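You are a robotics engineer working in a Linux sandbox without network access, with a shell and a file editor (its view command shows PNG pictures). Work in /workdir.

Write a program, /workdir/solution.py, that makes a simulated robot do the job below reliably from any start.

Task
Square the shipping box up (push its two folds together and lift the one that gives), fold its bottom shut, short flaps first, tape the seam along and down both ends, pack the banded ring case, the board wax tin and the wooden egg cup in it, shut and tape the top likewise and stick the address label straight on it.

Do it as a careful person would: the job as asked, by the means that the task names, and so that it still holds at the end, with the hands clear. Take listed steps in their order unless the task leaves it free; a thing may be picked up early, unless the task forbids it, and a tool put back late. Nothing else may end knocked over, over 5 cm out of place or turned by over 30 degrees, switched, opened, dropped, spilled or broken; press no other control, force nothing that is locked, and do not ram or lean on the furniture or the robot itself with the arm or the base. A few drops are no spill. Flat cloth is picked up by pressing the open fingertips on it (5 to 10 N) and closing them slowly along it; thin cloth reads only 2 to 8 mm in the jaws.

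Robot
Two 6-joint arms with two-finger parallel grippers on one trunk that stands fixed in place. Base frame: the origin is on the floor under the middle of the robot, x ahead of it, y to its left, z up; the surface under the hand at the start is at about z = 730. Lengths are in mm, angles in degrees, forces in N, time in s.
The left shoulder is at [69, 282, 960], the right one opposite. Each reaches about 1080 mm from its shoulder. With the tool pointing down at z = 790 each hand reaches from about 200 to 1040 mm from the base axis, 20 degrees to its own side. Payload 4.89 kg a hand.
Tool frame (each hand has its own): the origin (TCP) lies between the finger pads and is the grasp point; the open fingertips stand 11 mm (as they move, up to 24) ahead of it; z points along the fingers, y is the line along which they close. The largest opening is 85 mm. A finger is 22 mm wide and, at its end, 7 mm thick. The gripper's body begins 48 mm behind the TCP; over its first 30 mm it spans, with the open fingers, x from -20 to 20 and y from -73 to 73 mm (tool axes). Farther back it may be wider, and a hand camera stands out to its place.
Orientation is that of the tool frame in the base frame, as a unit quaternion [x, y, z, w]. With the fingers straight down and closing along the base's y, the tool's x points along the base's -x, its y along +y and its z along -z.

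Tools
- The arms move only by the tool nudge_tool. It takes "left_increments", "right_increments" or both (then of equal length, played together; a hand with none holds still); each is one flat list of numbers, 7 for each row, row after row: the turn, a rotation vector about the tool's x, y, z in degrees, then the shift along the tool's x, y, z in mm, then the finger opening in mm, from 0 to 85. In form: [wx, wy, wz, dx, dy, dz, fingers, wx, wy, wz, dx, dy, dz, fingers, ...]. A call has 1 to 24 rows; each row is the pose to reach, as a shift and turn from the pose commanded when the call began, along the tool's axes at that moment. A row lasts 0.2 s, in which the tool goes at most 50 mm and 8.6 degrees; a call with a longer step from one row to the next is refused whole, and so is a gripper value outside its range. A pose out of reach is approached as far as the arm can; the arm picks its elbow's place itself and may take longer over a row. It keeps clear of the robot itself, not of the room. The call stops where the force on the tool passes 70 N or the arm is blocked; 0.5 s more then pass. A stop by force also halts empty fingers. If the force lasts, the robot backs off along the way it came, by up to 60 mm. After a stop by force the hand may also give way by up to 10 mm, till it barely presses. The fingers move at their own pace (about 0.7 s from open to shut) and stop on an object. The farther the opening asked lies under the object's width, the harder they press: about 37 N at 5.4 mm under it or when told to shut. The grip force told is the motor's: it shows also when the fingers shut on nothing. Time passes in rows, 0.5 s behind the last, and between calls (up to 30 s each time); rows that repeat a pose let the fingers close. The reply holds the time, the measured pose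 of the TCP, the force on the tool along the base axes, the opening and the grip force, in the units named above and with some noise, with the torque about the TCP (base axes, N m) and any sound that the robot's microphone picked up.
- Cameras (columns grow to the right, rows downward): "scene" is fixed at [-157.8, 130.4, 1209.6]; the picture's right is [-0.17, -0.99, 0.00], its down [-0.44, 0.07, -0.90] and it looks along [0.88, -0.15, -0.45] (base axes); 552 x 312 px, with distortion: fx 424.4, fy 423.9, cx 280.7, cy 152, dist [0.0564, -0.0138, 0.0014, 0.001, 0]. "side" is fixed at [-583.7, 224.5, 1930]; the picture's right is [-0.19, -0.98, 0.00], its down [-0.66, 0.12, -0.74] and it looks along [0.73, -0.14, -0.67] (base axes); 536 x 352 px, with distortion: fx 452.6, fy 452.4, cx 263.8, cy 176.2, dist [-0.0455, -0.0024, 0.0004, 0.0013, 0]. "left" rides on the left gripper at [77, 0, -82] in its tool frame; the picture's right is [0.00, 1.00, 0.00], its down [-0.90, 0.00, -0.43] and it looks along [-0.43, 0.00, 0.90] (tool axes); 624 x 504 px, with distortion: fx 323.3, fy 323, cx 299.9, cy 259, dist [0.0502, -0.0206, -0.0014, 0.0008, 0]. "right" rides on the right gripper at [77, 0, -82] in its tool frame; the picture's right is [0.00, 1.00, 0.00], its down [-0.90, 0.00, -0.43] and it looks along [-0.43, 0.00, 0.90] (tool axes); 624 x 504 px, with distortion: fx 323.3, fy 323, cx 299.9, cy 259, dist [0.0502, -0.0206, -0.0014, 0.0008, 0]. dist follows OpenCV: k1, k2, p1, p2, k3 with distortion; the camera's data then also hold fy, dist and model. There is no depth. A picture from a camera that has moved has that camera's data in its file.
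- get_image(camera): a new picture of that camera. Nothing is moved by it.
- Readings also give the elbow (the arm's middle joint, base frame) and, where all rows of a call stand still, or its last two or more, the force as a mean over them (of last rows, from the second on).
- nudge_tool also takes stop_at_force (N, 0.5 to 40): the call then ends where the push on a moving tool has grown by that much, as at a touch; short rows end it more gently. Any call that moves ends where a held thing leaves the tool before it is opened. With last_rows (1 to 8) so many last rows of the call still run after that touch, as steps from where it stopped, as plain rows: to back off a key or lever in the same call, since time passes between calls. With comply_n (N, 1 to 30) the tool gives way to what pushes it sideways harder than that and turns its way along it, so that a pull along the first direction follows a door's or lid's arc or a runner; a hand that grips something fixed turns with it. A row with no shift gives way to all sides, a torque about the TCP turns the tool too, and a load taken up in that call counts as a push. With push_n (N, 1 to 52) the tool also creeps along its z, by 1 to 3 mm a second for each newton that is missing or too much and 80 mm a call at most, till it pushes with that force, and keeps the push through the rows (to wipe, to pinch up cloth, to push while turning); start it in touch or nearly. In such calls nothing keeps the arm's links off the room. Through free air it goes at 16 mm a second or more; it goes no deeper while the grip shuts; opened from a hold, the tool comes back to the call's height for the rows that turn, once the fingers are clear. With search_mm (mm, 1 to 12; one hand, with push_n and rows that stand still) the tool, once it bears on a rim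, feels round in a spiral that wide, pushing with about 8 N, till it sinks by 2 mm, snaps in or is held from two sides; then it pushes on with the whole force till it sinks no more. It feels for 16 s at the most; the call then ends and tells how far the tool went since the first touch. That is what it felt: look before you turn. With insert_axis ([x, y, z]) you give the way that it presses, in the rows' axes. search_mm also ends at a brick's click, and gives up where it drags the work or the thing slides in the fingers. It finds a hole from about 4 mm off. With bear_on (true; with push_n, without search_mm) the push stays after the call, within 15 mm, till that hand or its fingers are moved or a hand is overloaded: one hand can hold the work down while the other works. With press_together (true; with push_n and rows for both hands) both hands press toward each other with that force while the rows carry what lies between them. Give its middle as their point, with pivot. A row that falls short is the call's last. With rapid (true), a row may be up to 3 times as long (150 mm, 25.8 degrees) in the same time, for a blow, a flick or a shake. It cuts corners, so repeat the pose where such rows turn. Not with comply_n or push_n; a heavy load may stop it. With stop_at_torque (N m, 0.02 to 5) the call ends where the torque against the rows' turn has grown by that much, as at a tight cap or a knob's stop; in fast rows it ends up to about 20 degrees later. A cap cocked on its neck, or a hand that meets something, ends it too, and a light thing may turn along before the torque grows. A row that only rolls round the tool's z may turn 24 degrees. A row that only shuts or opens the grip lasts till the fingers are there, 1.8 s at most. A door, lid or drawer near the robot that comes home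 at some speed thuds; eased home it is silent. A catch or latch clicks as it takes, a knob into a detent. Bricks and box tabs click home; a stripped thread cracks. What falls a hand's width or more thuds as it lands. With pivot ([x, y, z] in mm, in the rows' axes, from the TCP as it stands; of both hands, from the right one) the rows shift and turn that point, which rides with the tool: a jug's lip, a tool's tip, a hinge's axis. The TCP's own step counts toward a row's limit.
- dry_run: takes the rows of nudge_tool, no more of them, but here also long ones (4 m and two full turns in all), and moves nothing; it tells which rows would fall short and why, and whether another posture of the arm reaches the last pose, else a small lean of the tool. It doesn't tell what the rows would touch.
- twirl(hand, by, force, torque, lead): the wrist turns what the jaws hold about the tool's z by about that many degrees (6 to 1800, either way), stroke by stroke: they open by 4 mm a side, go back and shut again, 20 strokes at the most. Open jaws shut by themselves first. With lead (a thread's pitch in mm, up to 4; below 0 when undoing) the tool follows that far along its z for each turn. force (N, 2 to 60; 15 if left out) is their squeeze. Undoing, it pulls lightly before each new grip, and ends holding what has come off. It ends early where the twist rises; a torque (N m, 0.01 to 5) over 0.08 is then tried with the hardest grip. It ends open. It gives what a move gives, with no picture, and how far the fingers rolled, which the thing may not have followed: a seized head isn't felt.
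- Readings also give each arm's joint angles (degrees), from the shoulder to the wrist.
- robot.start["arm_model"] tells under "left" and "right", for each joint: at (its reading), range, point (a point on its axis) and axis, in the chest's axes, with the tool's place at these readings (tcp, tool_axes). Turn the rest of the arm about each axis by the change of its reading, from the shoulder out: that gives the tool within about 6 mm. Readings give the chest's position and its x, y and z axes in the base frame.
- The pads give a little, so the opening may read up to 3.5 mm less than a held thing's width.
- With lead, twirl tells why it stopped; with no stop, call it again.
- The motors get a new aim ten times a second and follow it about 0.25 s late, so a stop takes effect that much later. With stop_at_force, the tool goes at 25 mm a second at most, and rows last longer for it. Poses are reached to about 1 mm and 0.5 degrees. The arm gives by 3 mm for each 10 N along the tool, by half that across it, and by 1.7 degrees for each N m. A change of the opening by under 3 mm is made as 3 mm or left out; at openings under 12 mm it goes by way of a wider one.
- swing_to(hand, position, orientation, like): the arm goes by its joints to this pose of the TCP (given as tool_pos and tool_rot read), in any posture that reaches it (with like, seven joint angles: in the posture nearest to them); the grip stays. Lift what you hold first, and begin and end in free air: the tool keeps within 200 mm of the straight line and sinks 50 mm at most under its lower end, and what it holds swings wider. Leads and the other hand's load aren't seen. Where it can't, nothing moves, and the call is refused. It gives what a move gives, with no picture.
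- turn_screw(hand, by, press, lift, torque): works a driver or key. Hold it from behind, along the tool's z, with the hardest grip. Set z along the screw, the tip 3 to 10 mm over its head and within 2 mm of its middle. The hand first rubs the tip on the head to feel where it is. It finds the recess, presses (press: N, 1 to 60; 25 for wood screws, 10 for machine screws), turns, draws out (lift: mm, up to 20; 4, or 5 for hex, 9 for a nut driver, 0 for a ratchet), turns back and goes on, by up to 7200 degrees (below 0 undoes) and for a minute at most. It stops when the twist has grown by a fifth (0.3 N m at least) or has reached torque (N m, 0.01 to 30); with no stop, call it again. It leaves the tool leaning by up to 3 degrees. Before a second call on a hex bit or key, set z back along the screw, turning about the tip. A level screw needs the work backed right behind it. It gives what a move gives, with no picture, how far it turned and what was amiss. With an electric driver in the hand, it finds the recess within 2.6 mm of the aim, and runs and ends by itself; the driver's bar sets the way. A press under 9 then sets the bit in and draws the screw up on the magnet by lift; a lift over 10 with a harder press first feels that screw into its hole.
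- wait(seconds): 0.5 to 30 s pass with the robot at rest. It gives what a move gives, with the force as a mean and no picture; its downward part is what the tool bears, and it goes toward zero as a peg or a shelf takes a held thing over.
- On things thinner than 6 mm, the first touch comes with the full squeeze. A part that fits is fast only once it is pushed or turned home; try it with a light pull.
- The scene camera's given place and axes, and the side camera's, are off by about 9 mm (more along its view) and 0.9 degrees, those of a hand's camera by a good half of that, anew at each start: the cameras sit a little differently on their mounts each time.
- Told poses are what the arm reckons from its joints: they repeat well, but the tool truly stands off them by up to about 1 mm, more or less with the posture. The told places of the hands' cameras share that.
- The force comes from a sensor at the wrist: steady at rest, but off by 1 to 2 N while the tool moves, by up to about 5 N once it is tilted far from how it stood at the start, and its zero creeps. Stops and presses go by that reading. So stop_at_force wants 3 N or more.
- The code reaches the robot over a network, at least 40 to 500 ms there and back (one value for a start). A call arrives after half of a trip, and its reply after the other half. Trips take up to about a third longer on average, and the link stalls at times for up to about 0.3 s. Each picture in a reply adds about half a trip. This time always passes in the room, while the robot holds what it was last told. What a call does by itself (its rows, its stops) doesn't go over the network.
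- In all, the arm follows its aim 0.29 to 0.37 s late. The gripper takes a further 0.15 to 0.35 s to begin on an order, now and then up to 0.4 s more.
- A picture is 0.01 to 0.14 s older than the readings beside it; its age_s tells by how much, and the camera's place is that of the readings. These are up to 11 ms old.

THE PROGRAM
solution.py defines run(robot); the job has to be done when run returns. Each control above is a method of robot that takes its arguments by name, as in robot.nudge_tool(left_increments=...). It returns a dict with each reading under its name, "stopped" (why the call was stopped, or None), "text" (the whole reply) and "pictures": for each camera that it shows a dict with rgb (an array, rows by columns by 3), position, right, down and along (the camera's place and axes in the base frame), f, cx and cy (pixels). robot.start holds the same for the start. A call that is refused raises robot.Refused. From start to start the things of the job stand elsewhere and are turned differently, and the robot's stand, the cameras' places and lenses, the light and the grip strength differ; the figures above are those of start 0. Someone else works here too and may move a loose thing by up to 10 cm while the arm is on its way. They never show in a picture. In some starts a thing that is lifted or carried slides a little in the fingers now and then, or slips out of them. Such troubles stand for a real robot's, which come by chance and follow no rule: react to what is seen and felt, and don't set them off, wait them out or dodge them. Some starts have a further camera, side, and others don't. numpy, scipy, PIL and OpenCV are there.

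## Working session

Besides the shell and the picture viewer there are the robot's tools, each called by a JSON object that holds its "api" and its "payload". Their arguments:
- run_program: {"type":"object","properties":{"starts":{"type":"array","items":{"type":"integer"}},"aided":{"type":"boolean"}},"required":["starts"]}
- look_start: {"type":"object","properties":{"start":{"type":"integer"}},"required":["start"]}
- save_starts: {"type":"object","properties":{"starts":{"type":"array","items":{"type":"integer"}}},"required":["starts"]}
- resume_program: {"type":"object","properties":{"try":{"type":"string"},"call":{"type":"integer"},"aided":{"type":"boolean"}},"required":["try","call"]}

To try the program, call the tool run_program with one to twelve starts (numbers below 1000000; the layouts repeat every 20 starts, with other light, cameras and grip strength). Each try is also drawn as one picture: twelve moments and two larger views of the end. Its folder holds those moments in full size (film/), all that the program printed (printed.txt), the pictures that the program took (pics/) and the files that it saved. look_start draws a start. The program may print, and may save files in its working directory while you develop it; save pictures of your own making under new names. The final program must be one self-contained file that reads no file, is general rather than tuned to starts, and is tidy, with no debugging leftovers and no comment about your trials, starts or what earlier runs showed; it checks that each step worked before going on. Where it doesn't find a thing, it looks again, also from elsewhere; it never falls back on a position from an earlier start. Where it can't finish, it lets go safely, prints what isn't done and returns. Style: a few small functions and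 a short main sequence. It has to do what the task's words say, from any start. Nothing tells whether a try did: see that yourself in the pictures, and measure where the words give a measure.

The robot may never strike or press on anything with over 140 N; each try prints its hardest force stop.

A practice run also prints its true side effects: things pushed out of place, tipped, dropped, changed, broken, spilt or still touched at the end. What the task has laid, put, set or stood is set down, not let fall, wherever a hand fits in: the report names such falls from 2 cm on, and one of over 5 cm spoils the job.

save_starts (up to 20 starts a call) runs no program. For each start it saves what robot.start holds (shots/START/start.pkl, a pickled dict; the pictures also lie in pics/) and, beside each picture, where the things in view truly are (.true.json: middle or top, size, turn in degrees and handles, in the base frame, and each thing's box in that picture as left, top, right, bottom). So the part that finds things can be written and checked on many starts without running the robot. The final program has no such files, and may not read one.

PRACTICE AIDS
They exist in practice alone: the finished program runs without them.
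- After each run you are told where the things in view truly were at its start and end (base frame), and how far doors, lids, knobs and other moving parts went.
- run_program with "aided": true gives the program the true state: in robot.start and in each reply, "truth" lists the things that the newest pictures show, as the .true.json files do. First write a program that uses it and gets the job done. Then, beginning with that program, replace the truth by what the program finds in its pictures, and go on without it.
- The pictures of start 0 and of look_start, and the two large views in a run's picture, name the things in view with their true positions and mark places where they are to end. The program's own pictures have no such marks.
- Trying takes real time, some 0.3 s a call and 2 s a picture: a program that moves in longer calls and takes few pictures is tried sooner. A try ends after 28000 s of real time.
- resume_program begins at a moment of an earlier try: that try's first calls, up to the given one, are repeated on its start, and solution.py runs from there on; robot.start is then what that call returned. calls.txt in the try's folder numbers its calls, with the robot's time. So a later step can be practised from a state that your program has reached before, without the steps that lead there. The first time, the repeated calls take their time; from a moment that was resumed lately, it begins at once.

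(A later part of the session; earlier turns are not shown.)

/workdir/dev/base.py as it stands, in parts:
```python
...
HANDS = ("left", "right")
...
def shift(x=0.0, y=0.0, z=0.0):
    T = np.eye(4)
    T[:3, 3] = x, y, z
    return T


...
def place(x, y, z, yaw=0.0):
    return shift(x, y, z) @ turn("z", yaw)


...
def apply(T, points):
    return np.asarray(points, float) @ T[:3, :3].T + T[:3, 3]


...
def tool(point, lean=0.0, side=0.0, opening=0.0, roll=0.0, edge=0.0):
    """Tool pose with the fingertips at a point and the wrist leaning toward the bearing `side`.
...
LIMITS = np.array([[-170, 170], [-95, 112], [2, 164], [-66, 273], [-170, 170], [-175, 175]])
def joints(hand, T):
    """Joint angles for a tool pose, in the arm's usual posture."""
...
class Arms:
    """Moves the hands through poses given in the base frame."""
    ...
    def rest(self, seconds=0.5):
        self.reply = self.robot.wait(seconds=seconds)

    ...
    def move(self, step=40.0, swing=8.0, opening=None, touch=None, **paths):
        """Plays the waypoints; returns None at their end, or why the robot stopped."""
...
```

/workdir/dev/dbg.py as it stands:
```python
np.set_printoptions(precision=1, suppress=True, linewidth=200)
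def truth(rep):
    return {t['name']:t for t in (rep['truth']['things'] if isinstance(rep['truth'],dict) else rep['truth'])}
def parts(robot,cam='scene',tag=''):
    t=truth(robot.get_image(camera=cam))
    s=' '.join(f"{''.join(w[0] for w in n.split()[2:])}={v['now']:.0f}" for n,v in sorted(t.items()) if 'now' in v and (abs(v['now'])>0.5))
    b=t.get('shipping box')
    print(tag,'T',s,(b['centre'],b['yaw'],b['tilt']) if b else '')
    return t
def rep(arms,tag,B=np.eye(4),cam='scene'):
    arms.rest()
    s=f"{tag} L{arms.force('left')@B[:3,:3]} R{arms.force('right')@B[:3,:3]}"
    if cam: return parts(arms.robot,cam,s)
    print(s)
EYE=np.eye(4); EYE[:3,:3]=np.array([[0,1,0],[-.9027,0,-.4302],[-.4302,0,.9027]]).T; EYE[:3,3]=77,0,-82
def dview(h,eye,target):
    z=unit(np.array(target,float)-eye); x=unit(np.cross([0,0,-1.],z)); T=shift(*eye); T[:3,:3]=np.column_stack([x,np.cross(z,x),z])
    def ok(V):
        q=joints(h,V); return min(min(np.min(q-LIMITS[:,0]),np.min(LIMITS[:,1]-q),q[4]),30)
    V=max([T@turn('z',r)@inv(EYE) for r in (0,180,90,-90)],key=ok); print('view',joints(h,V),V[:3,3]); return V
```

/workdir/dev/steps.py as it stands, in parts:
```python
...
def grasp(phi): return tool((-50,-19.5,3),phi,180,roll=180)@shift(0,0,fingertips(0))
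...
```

View /workdir/tmp/a.png

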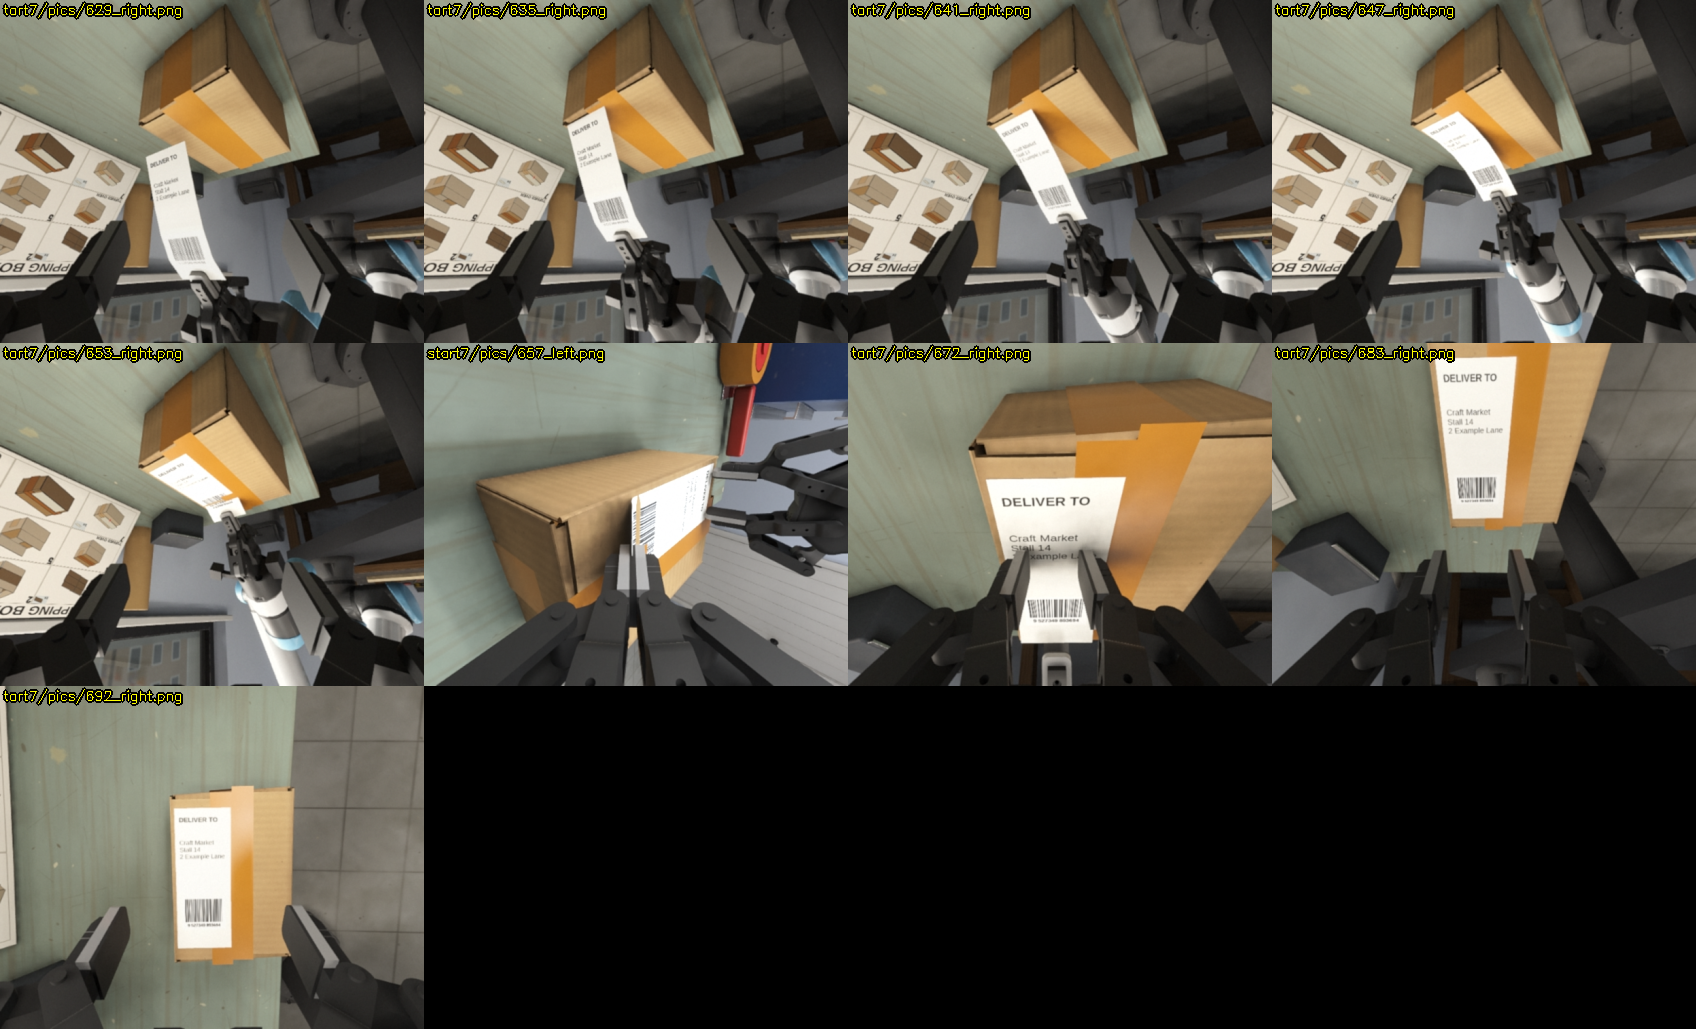

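```bash
cd /workdir; cat > dev/c1.py <<'E'
def margin(hand,T):
    q=joints(hand,T)
    return min(np.min(q-LIMITS[:,0]),np.min(LIMITS[:,1]-q),q[2]-15,q[4]-15,165-q[4])
def overhead(eye,side,lean=-14):
    T=tool((0,0,0),lean,side)
    return shift(*(np.array(eye)-apply(T,EYE[:3,3])))@T
REST={'left':tool((430,430,1050),0,180,85),'right':tool((430,-430,1050),0,180,85)}
SURVEY=[((700,-230,1130),180,-5),((730,-300,1060),100,-25),((620,-90,1060),260,-25),((560,-150,1100),200,10)]
def run(robot):
    a=Arms(robot)
    T={}
    for c in ('scene','left','right'): T.update(truth(robot.get_image(camera=c)))
    a.move(opening=85,**REST)
    for h in HANDS:
        for eye,side,lean in SURVEY:
            if h=='left': eye,side=(eye[0]-100,-eye[1]-30,eye[2]),-side
            V=overhead(eye,side,lean); a.move(**{h:V}); a.rest(); T.update(truth(robot.get_image(camera=h)))
        a.move(**{h:REST[h]})
    for n,height in (('board wax tin',220),('wooden egg cup',220),('address label',230),('shipping box',370),('banded ring case',220),('red tape gun',0)):
        if n not in T: print('missing',n); continue
        p=np.array(T[n]['centre']); 
        if n=='shipping box': p=apply(place(*p,T[n]['yaw']),(65,0,0))
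        h='left' if p[1]>-20 and n!='shipping box' else 'right'
        o='left' if h=='right' else 'right'
        if n=='red tape gun':
            G=place(*p[:2],757,T[n]['yaw'])
            a.move(opening=50,right=[shift(-60,-60,230)@G@grasp(50),shift(z=130)@G@grasp(50)]); a.rest(); robot.get_image(camera=h)
            a.move(right=shift(z=55)@G@grasp(50)); a.rest(); robot.get_image(camera=h); continue
        now=joints(h,a.aim[h])
        V=max([overhead(p+[0,0,height],s) for s in range(0,360,20)],key=lambda V:min(margin(h,V),20)*10-np.abs(joints(h,V)-now).max())
        print(n,h,joints(h,V))
        a.move(**{o:REST[o]}); a.move(**{h:[shift(z=max(0,1000-a.aim[h][2,3]))@a.aim[h],shift(z=max(0,1000-V[2,3]))@V,V]}); a.rest(); robot.get_image(camera=h)
E
cat dev/base.py dev/dbg.py dev/steps.py dev/c1.py > solution.py; python3 -c "
exec(open('solution.py').read())
for h in HANDS:
    print(joints(h,REST[h]))
    for eye,side,lean in SURVEY:
        if h=='left': eye,side=(eye[0]-100,-eye[1]-30,eye[2]),-side
        V=overhead(eye,side,lean); print(h,joints(h,V),V[:3,3])
"; ls runs/041_start7/pics | head -5
```

```text
[-22.8 -19.6 118.   98.4  90.  -22.8]
left [ 7.7 23.2 75.5 93.8 89.3  7.6] [ 669.6  200.  1041.6]
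left [-11.6  17.8  98.8 106.8  66.9  66.4] [636.1 304.6 953.1]
left [ 34.5  30.   78.5  90.4 107.5 -42.7] [526.1  25.4 953.1]
left [ 21.2   8.1 100.8 118.9  90.2   1.2] [ 544.6   89.2 1032.6]
[-22.8 -19.6 118.   98.4  90.  -22.8]
right [ 4.4 36.3 55.4 86.7 89.6  4.3] [ 769.6 -230.  1041.6]
right [-12.4  30.4  80.  100.3  67.   65.5] [ 736.1 -334.6  953.1]
right [ 28.2  37.5  66.9  88.2 109.4 -49. ] [626.1 -55.4 953.1]
right [ 15.2  17.4  89.2 116.6  89.2  -4.8] [ 644.6 -119.2 1032.6]
587_scene.json
587_scene.png
592_right.json
592_right.png
595_right.json
```

```bash
cd /workdir; ls; ls dev; ls runs | tail -5; wc -l dev/*.py; cat dev/base.py
```

```text
dev
pics
runs
shots
solution.py
start0
tmp
base.py
c1.py
cam.py
dbg.py
e1.py
e10.py
e11.py
e12.py
e13.py
e14.py
e15.py
e16.py
e17.py
e18.py
e19.py
e2.py
e20.py
e21.py
e22.py
e23.py
e24.py
e25.py
e26.py
e27.py
e3.py
e4.py
e5.py
e6.py
e7.py
e8.py
e9.py
kin.py
lay.py
lib0.py
mont.py
steps.py
zoom.py
037_start7
038_start7
039_start7
040_start7
041_start7
  184 dev/base.py
   32 dev/c1.py
   21 dev/cam.py
   20 dev/dbg.py
   22 dev/e1.py
   43 dev/e10.py
   17 dev/e11.py
   19 dev/e12.py
   24 dev/e13.py
   24 dev/e14.py
   26 dev/e15.py
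   15 dev/e16.py
   31 dev/e17.py
   23 dev/e18.py
   19 dev/e19.py
   24 dev/e2.py
   41 dev/e20.py
   18 dev/e21.py
   30 dev/e22.py
   32 dev/e23.py
   30 dev/e24.py
   50 dev/e25.py
   17 dev/e26.py
   35 dev/e27.py
   27 dev/e3.py
   21 dev/e4.py
   43 dev/e5.py
   28 dev/e6.py
   42 dev/e7.py
   29 dev/e8.py
   20 dev/e9.py
   29 dev/kin.py
   28 dev/lay.py
  112 dev/lib0.py
   15 dev/mont.py
   79 dev/steps.py
    8 dev/zoom.py
 1278 total
import cv2
import numpy as np
from scipy.spatial.transform import Rotation

HANDS = ("left", "right")
TABLE = 730.0


# ---------------------------------------------------------------- geometry

def unit(v):
    return np.asarray(v, float) / np.linalg.norm(v)


def shift(x=0.0, y=0.0, z=0.0):
    T = np.eye(4)
    T[:3, 3] = x, y, z
    return T


def turn(axis, degrees):
    T = np.eye(4)
    T[:3, :3] = Rotation.from_euler(axis, degrees, degrees=True).as_matrix()
    return T


def place(x, y, z, yaw=0.0):
    return shift(x, y, z) @ turn("z", yaw)


def inv(T):
    return np.linalg.inv(T)


def apply(T, points):
    return np.asarray(points, float) @ T[:3, :3].T + T[:3, 3]


def yaw_of(T):
    return np.degrees(np.arctan2(T[1, 0], T[0, 0]))


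def wrap(angle, period=360.0):
    return (angle + period / 2) % period - period / 2


def sin(degrees):
    return np.sin(np.radians(degrees))


def cos(degrees):
    return np.cos(np.radians(degrees))


def apart(A, B):
    """Distance and angle between two poses."""
    return np.linalg.norm(A[:3, 3] - B[:3, 3]), np.degrees(Rotation.from_matrix(A[:3, :3].T @ B[:3, :3]).magnitude())


def fingertips(opening):
    """How far the fingertips stand ahead of the TCP."""
    return np.sqrt(57.5 ** 2 - (opening / 2 - 5.5) ** 2) - 33


def tool(point, lean=0.0, side=0.0, opening=0.0, roll=0.0, edge=0.0):
    """Tool pose with the fingertips at a point and the wrist leaning toward the bearing `side`.

    With no roll the camera is on the side leant to; `edge` picks a point along the tool's x.
    """
    return (shift(*point) @ turn("z", side) @ turn("y", lean) @ turn("x", 180) @ turn("z", roll)
            @ shift(-edge, 0, -fingertips(opening)))


# ---------------------------------------------------------------- arms

MIRROR = np.diag([1.0, -1.0, 1.0, 1.0])
LIMITS = np.array([[-170, 170], [-95, 112], [2, 164], [-66, 273], [-170, 170], [-175, 175]])


def joints(hand, T):
    """Joint angles for a tool pose, in the arm's usual posture."""
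    T = shift(-60, 420, -960) @ (MIRROR @ T @ MIRROR if hand == "left" else T)
    wrist = T[:3, 3] - 242 * T[:3, 2]
    q1 = np.degrees(np.arctan2(wrist[1], wrist[0]) - np.arcsin(134 / np.hypot(*wrist[:2])))
    T = turn("z", -q1) @ T
    x, z = T[:3, 0], T[:3, 2]
    a = unit(np.cross([0, 1, 0], z))
    c = T[:3, 3] - 242 * z + 100 * a
    q3 = np.arccos(np.clip((c[0] ** 2 + c[2] ** 2 - 425 ** 2 - 392 ** 2) / (2 * 425 * 392), -1, 1))
    q2 = np.arctan2(c[0], c[2]) - np.arctan2(392 * np.sin(q3), 425 + 392 * np.cos(q3))
    q4 = (np.degrees(q2 + q3 + np.arctan2(-a[2], -a[0])) + 66) % 360 - 66
    return np.array([q1, *np.degrees([q2, q3]), q4, *np.degrees([np.arccos(z[1]), np.arctan2(x @ np.cross(z, a), x @ a)])])


def forward(hand, q):
    """Tool pose for joint angles."""
    T = (shift(60, -420, 960) @ turn("z", q[0]) @ turn("y", q[1]) @ shift(z=425) @ turn("y", q[2]) @ shift(0, 134, 392)
         @ turn("y", -q[3]) @ shift(100) @ turn("x", 90 - q[4]) @ turn("z", -q[5]) @ turn("y", 180) @ shift(z=242))
    return MIRROR @ T @ MIRROR if hand == "left" else T


def between(hand, A, B, s):
    """A pose on the way from A to B; wide turns follow the joints, which keeps the arm within its range."""
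    T = shift(*((1 - s) * A[:3, 3] + s * B[:3, 3]))
    if apart(A, B)[1] > 40 and s < 1:
        J = forward(hand, (1 - s) * joints(hand, A) + s * joints(hand, B))
        return shift(z=max(0.0, T[2, 3] - J[2, 3])) @ J
    T[:3, :3] = A[:3, :3] @ Rotation.from_rotvec(s * Rotation.from_matrix(A[:3, :3].T @ B[:3, :3]).as_rotvec()).as_matrix()
    return T


class Arms:
    """Moves the hands through poses given in the base frame."""

    def __init__(self, robot):
        self.robot = robot
        self.reply = robot.start
        self.aim = {h: self.pose(h) for h in HANDS}
        self.opening = {h: min(85.0, self.width(h)) for h in HANDS}

    def pose(self, hand):
        T = shift(*self.reply[hand + "_tool_pos"])
        T[:3, :3] = Rotation.from_quat(self.reply[hand + "_tool_rot"]).as_matrix()
        return T

    def width(self, hand):
        return self.reply[hand + "_gripper_width"]

    def force(self, hand):
        return np.array(self.reply.get(hand + "_mean force", self.reply[hand + "_wrist_force"]))

    def rest(self, seconds=0.5):
        self.reply = self.robot.wait(seconds=seconds)

    def rows(self, paths, step, swing):
        """Cuts the ways through the waypoints into rows, the hands keeping pace with each other."""
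        rows = [{h: self.aim[h] for h in paths}]
        for k in range(max(map(len, paths.values()))):
            start = rows[-1]
            goal = {h: p[min(k, len(p) - 1)] for h, p in paths.items()}
            count = 1
            while True:
                leg = [start] + [{h: between(h, start[h], goal[h], (i + 1) / count) for h in paths} for i in range(count)]
                excess = max(max(d / step, a / swing) for p, q in zip(leg, leg[1:]) for d, a in (apart(p[h], q[h]) for h in paths))
                if excess <= 1.001 or count > 200:
                    break
                count = max(count + 1, int(count * excess))
            rows += leg[1:]
        return rows[1:]

    def move(self, step=40.0, swing=8.0, opening=None, touch=None, **paths):
        """Plays the waypoints; returns None at their end, or why the robot stopped."""
        paths = {h: p if isinstance(p, list) else [p] for h, p in paths.items()}
        if opening is not None:
            self.opening.update({h: opening for h in paths})
        rows = self.rows(paths, step, swing)
        while rows:
            batch, rows = rows[:24], rows[24:]
            call = {} if touch is None else {"stop_at_force": touch}
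            for h in paths:
                steps = [inv(self.aim[h]) @ row[h] for row in batch]
                call[h + "_increments"] = [float(v) for D in steps for v in (
                    *Rotation.from_matrix(D[:3, :3]).as_rotvec(degrees=True), *D[:3, 3], self.opening[h])]
            self.reply = self.robot.nudge_tool(**call)
            stopped = self.reply["stopped"]
            for h in paths:
                self.aim[h] = self.pose(h) if stopped else batch[-1][h]
            if stopped:
                if touch is None: print("STOPPED", stopped)
                if touch is not None or "left the tool" not in stopped:
                    return stopped
                nearest = np.argmin([sum(sum(apart(row[h], self.aim[h])) for h in paths) for row in batch])
                rows = batch[nearest + 1:] + rows
            if "sound" in self.reply["text"]: print("SOUND", [l for l in self.reply["text"].splitlines() if "sound" in l])
            for h in paths:
                if apart(self.aim[h], self.pose(h))[0] > 5 + np.linalg.norm(self.force(h)) * 0.6:
                    print("SHORT", h, np.array(apart(self.aim[h], self.pose(h))), self.reply[h + "_joint angles"], self.reply["text"][:300])
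                    self.aim[h] = self.pose(h)
        return None

    def settle(self):
        """Takes the measured poses as the commanded ones; for hands that touch nothing."""
        self.aim = {h: self.pose(h) for h in HANDS}
```

```bash
cd /workdir; cat dev/dbg.py; echo ------; cat dev/steps.py; echo ------; cat dev/c1.py
```

```text
np.set_printoptions(precision=1, suppress=True, linewidth=200)
def truth(rep):
    return {t['name']:t for t in (rep['truth']['things'] if isinstance(rep['truth'],dict) else rep['truth'])}
def parts(robot,cam='scene',tag=''):
    t=truth(robot.get_image(camera=cam))
    s=' '.join(f"{''.join(w[0] for w in n.split()[2:])}={v['now']:.0f}" for n,v in sorted(t.items()) if 'now' in v and (abs(v['now'])>0.5))
    b=t.get('shipping box')
    print(tag,'T',s,(b['centre'],b['yaw'],b['tilt']) if b else '')
    return t
def rep(arms,tag,B=np.eye(4),cam='scene'):
    arms.rest()
    s=f"{tag} L{arms.force('left')@B[:3,:3]} R{arms.force('right')@B[:3,:3]}"
    if cam: return parts(arms.robot,cam,s)
    print(s)
EYE=np.eye(4); EYE[:3,:3]=np.array([[0,1,0],[-.9027,0,-.4302],[-.4302,0,.9027]]).T; EYE[:3,3]=77,0,-82
def dview(h,eye,target):
    z=unit(np.array(target,float)-eye); x=unit(np.cross([0,0,-1.],z)); T=shift(*eye); T[:3,:3]=np.column_stack([x,np.cross(z,x),z])
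    def ok(V):
        q=joints(h,V); return min(min(np.min(q-LIMITS[:,0]),np.min(LIMITS[:,1]-q),q[4]),30)
    V=max([T@turn('z',r)@inv(EYE) for r in (0,180,90,-90)],key=ok); print('view',joints(h,V),V[:3,3]); return V
------
def sides(B):
    s=B[1,0]>0
    return {h:(0 if s==(h=='left') else 180) for h in HANDS}
def clamp(B, lean, gap, opening=50):
    return {h:B@turn('x',lean)@turn('z',s)@tool((98.5+gap,0,0),26,0,opening,edge=-11) for h,s in sides(B).items()}
def flap_point(hinge, angle, r, off):
    return np.array(hinge)+r*np.array([-sin(angle),cos(angle)])+off*np.array([cos(angle),sin(angle)])
def folder(B, angle, r=42, off=0, lean=35):
    p=flap_point((97,42),angle,r,off+1.5+11*abs(cos(angle+lean)))
    return {h:B@turn('z',s)@tool((p[0],0,p[1]),lean) for h,s in sides(B).items()}
def seq(*L): return {h:[l[h] for l in L] for h in HANDS}
def up(c,z): return {h:shift(0,0,z)@T for h,T in c.items()}
def grasp(phi): return tool((-50,-19.5,3),phi,180,roll=180)@shift(0,0,fingertips(0))
UPRIGHT=np.array([[0,-1,0,0],[0,0,1,0],[-1,0,0,0],[0,0,0,1.]])
def shut(a,B):
    a.move(opening=0,**seq(up(folder(B,0,off=25),0)))
    a.move(step=8,**seq(*[folder(B,t) for t in list(range(0,129,8))+list(range(110,29,-20))],folder(B,0,off=25))); rep(a,'short',B)
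    a.move(opening=50,**clamp(B,0,25))
    a.move(step=6,**clamp(B,0,-2)); rep(a,'clamp',B)
    a.move(step=10,**clamp(B,0,25))
    a.move(**up(clamp(B,0,25),160)); a.settle()
    def rf(t,dz=0):
        lean=np.interp(t,[0,50],[12,35])
        p=flap_point((67,45.5),t,np.interp(t,[0,20,55,90],[65,65,64,48]),1.5+11*max(0,-cos(t+lean)))
        return B@tool((-45,p[0],p[1]+dz),lean,90)
    hold=lambda z: B@tool((0,-32,z),5,-90,85)
    a.move(right=[rf(0,40),rf(0,10)],opening=0)
    a.move(right=rf(0,-10),step=2,touch=4); rep(a,'edge',B); print(inv(B)@a.pose('right')@shift(0,0,fingertips(0))[:,3])
    a.move(right=shift(0,0,-3)@a.aim['right']); rep(a,'pinned',B)
    a.move(left=[hold(170)],opening=85)
    a.move(left=hold(80),step=20)
    a.move(left=hold(18),step=8); rep(a,'held',B)
    last=0
    for top in (20,45,65):
        a.move(step=6,right=[rf(t,np.interp(t,[0,30],[-4,-2.5])) for t in range(last,top+1,5)]); rep(a,top,B); last=top
    a.move(step=6,right=[rf(t,np.interp(t,[65,90],[-2.5,-7])) for t in range(last,91,5)]); rep(a,90,B)
    a.move(left=hold(150),step=15); rep(a,'left up',B)
    def lf(t,off=0,dz=0):
        p=flap_point((67,45.5),t,40,off+1.5)
        return B@tool((45,-p[0]+25,p[1]+dz),15,0,50,edge=11)
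    a.move(left=[shift(0,0,70)@lf(0,15)],opening=50)
    a.move(left=lf(0,15),step=15)
    a.move(step=6,left=[lf(t) for t in range(0,91,5)]+[lf(90,dz=-11)]); rep(a,'both',B)
    a.move(right=[shift(0,0,15)@a.aim['right'],B@shift(-60,100,100)@inv(B)@a.aim['right']],step=15); rep(a,'right off',B)

GRIP=UPRIGHT@shift(-141.5,50.5,0)@grasp(44)
def roller(B,x,z,lean,normal=0,force=0):
    """Tool pose that presses the roller, centred at x, z, on a face whose normal leans by `normal`."""
    F=force*np.array([sin(normal-7),cos(normal-7)])
    along,across=np.array([sin(lean-9),cos(lean-9)]),np.array([cos(lean-9),-sin(lean-9)])
    x,z=np.array([x,z])-0.4*(F@along)*along-1.6*(F@across)*across
    return B@shift(x,-3,z)@turn('y',lean)@GRIP
def tape(a,B):
    def where(): 
        T=inv(B)@a.pose('right')@inv(GRIP); return T[:3,3], round(float(np.degrees(np.arctan2(T[0,2],T[0,0]))),1)
    a.move(right=roller(B,-130,-14,-20),step=15); a.rest(); F0=a.force('right')
    def R(tag,cam=None):
        a.rest(); F=(a.force('right')-F0)@B[:3,:3]; print(f"{tag} {where()} F{F} L{a.force('left')@B[:3,:3]}")
        if cam: parts(a.robot,cam)
        return F
    a.move(right=roller(B,-110.5,-14,-20,-90,4),step=3); F=R('touch')
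    dx=(4+F[0])*1.4
    a.move(right=roller(B,-110.5+dx,-14,-20,-90,7.5),step=3); F=R('press')
    a.move(right=roller(B,-110.5+dx,47,-20,-90,7.5),step=5); R('up')
    a.move(right=[roller(B,-98.5+dx+12*sin(s),47+12*cos(s),5+s*.28,s,9) for s in range(-80,1,10)]+[roller(B,-70,59,8,0,11)],step=4,swing=4); F=R('top','scene')
    dz=(F[2]-11)*.4
    hold=lambda z,x=0: B@tool((x,-56,z),40,-90,85,edge=11)
    on=roller(B,-70,59+dz,8,0,11)
    a.move(left=shift(0,0,10)@a.aim['left'],right=on,step=4)
    a.move(left=[shift(0,0,20)@a.aim['left'],hold(75)],opening=85,step=20)
    a.move(left=[hold(35),hold(35,3)],right=on,step=5); R('held','scene')
    a.move(right=[roller(B,30,59+dz,8,0,11),roller(B,98.5,59+dz,30,0,10)],step=7,swing=4); R('top')
    for s0 in (0,30,60):
        a.move(right=[roller(B,98.5+dx+12*sin(s),47+dz+12*cos(s),30+s*.37,s,8) for s in range(s0+10,s0+31,10)],step=4,swing=4); R('corner')
    a.move(right=roller(B,110.5+dx,33,63,90,8),step=4,swing=4); F=R('down')
    dx+=(F[0]-8)*.9
    a.move(right=roller(B,110.5+dx,33,63,90,8),step=4,swing=4); F=R('down')
    a.move(right=roller(B,110.5+dx,-14,63,90,8),step=4,swing=4); R('down','scene')
    return dx,hold,R
------
def margin(hand,T):
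    q=joints(hand,T)
    return min(np.min(q-LIMITS[:,0]),np.min(LIMITS[:,1]-q),q[2]-15,q[4]-15,165-q[4])
def overhead(eye,side,lean=-14):
    T=tool((0,0,0),lean,side)
    return shift(*(np.array(eye)-apply(T,EYE[:3,3])))@T
REST={'left':tool((430,430,1050),0,180,85),'right':tool((430,-430,1050),0,180,85)}
SURVEY=[((700,-230,1130),180,-5),((730,-300,1060),100,-25),((620,-90,1060),260,-25),((560,-150,1100),200,10)]
def run(robot):
    a=Arms(robot)
    T={}
    for c in ('scene','left','right'): T.update(truth(robot.get_image(camera=c)))
    a.move(opening=85,**REST)
    for h in HANDS:
        for eye,side,lean in SURVEY:
            if h=='left': eye,side=(eye[0]-100,-eye[1]-30,eye[2]),-side
            V=overhead(eye,side,lean); a.move(**{h:V}); a.rest(); T.update(truth(robot.get_image(camera=h)))
        a.move(**{h:REST[h]})
    for n,height in (('board wax tin',220),('wooden egg cup',220),('address label',230),('shipping box',370),('banded ring case',220),('red tape gun',0)):
        if n not in T: print('missing',n); continue
        p=np.array(T[n]['centre']); 
        if n=='shipping box': p=apply(place(*p,T[n]['yaw']),(65,0,0))
        h='left' if p[1]>-20 and n!='shipping box' else 'right'
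        o='left' if h=='right' else 'right'
        if n=='red tape gun':
            G=place(*p[:2],757,T[n]['yaw'])
            a.move(opening=50,right=[shift(-60,-60,230)@G@grasp(50),shift(z=130)@G@grasp(50)]); a.rest(); robot.get_image(camera=h)
            a.move(right=shift(z=55)@G@grasp(50)); a.rest(); robot.get_image(camera=h); continue
        now=joints(h,a.aim[h])
        V=max([overhead(p+[0,0,height],s) for s in range(0,360,20)],key=lambda V:min(margin(h,V),20)*10-np.abs(joints(h,V)-now).max())
        print(n,h,joints(h,V))
        a.move(**{o:REST[o]}); a.move(**{h:[shift(z=max(0,1000-a.aim[h][2,3]))@a.aim[h],shift(z=max(0,1000-V[2,3]))@V,V]}); a.rest(); robot.get_image(camera=h)
```

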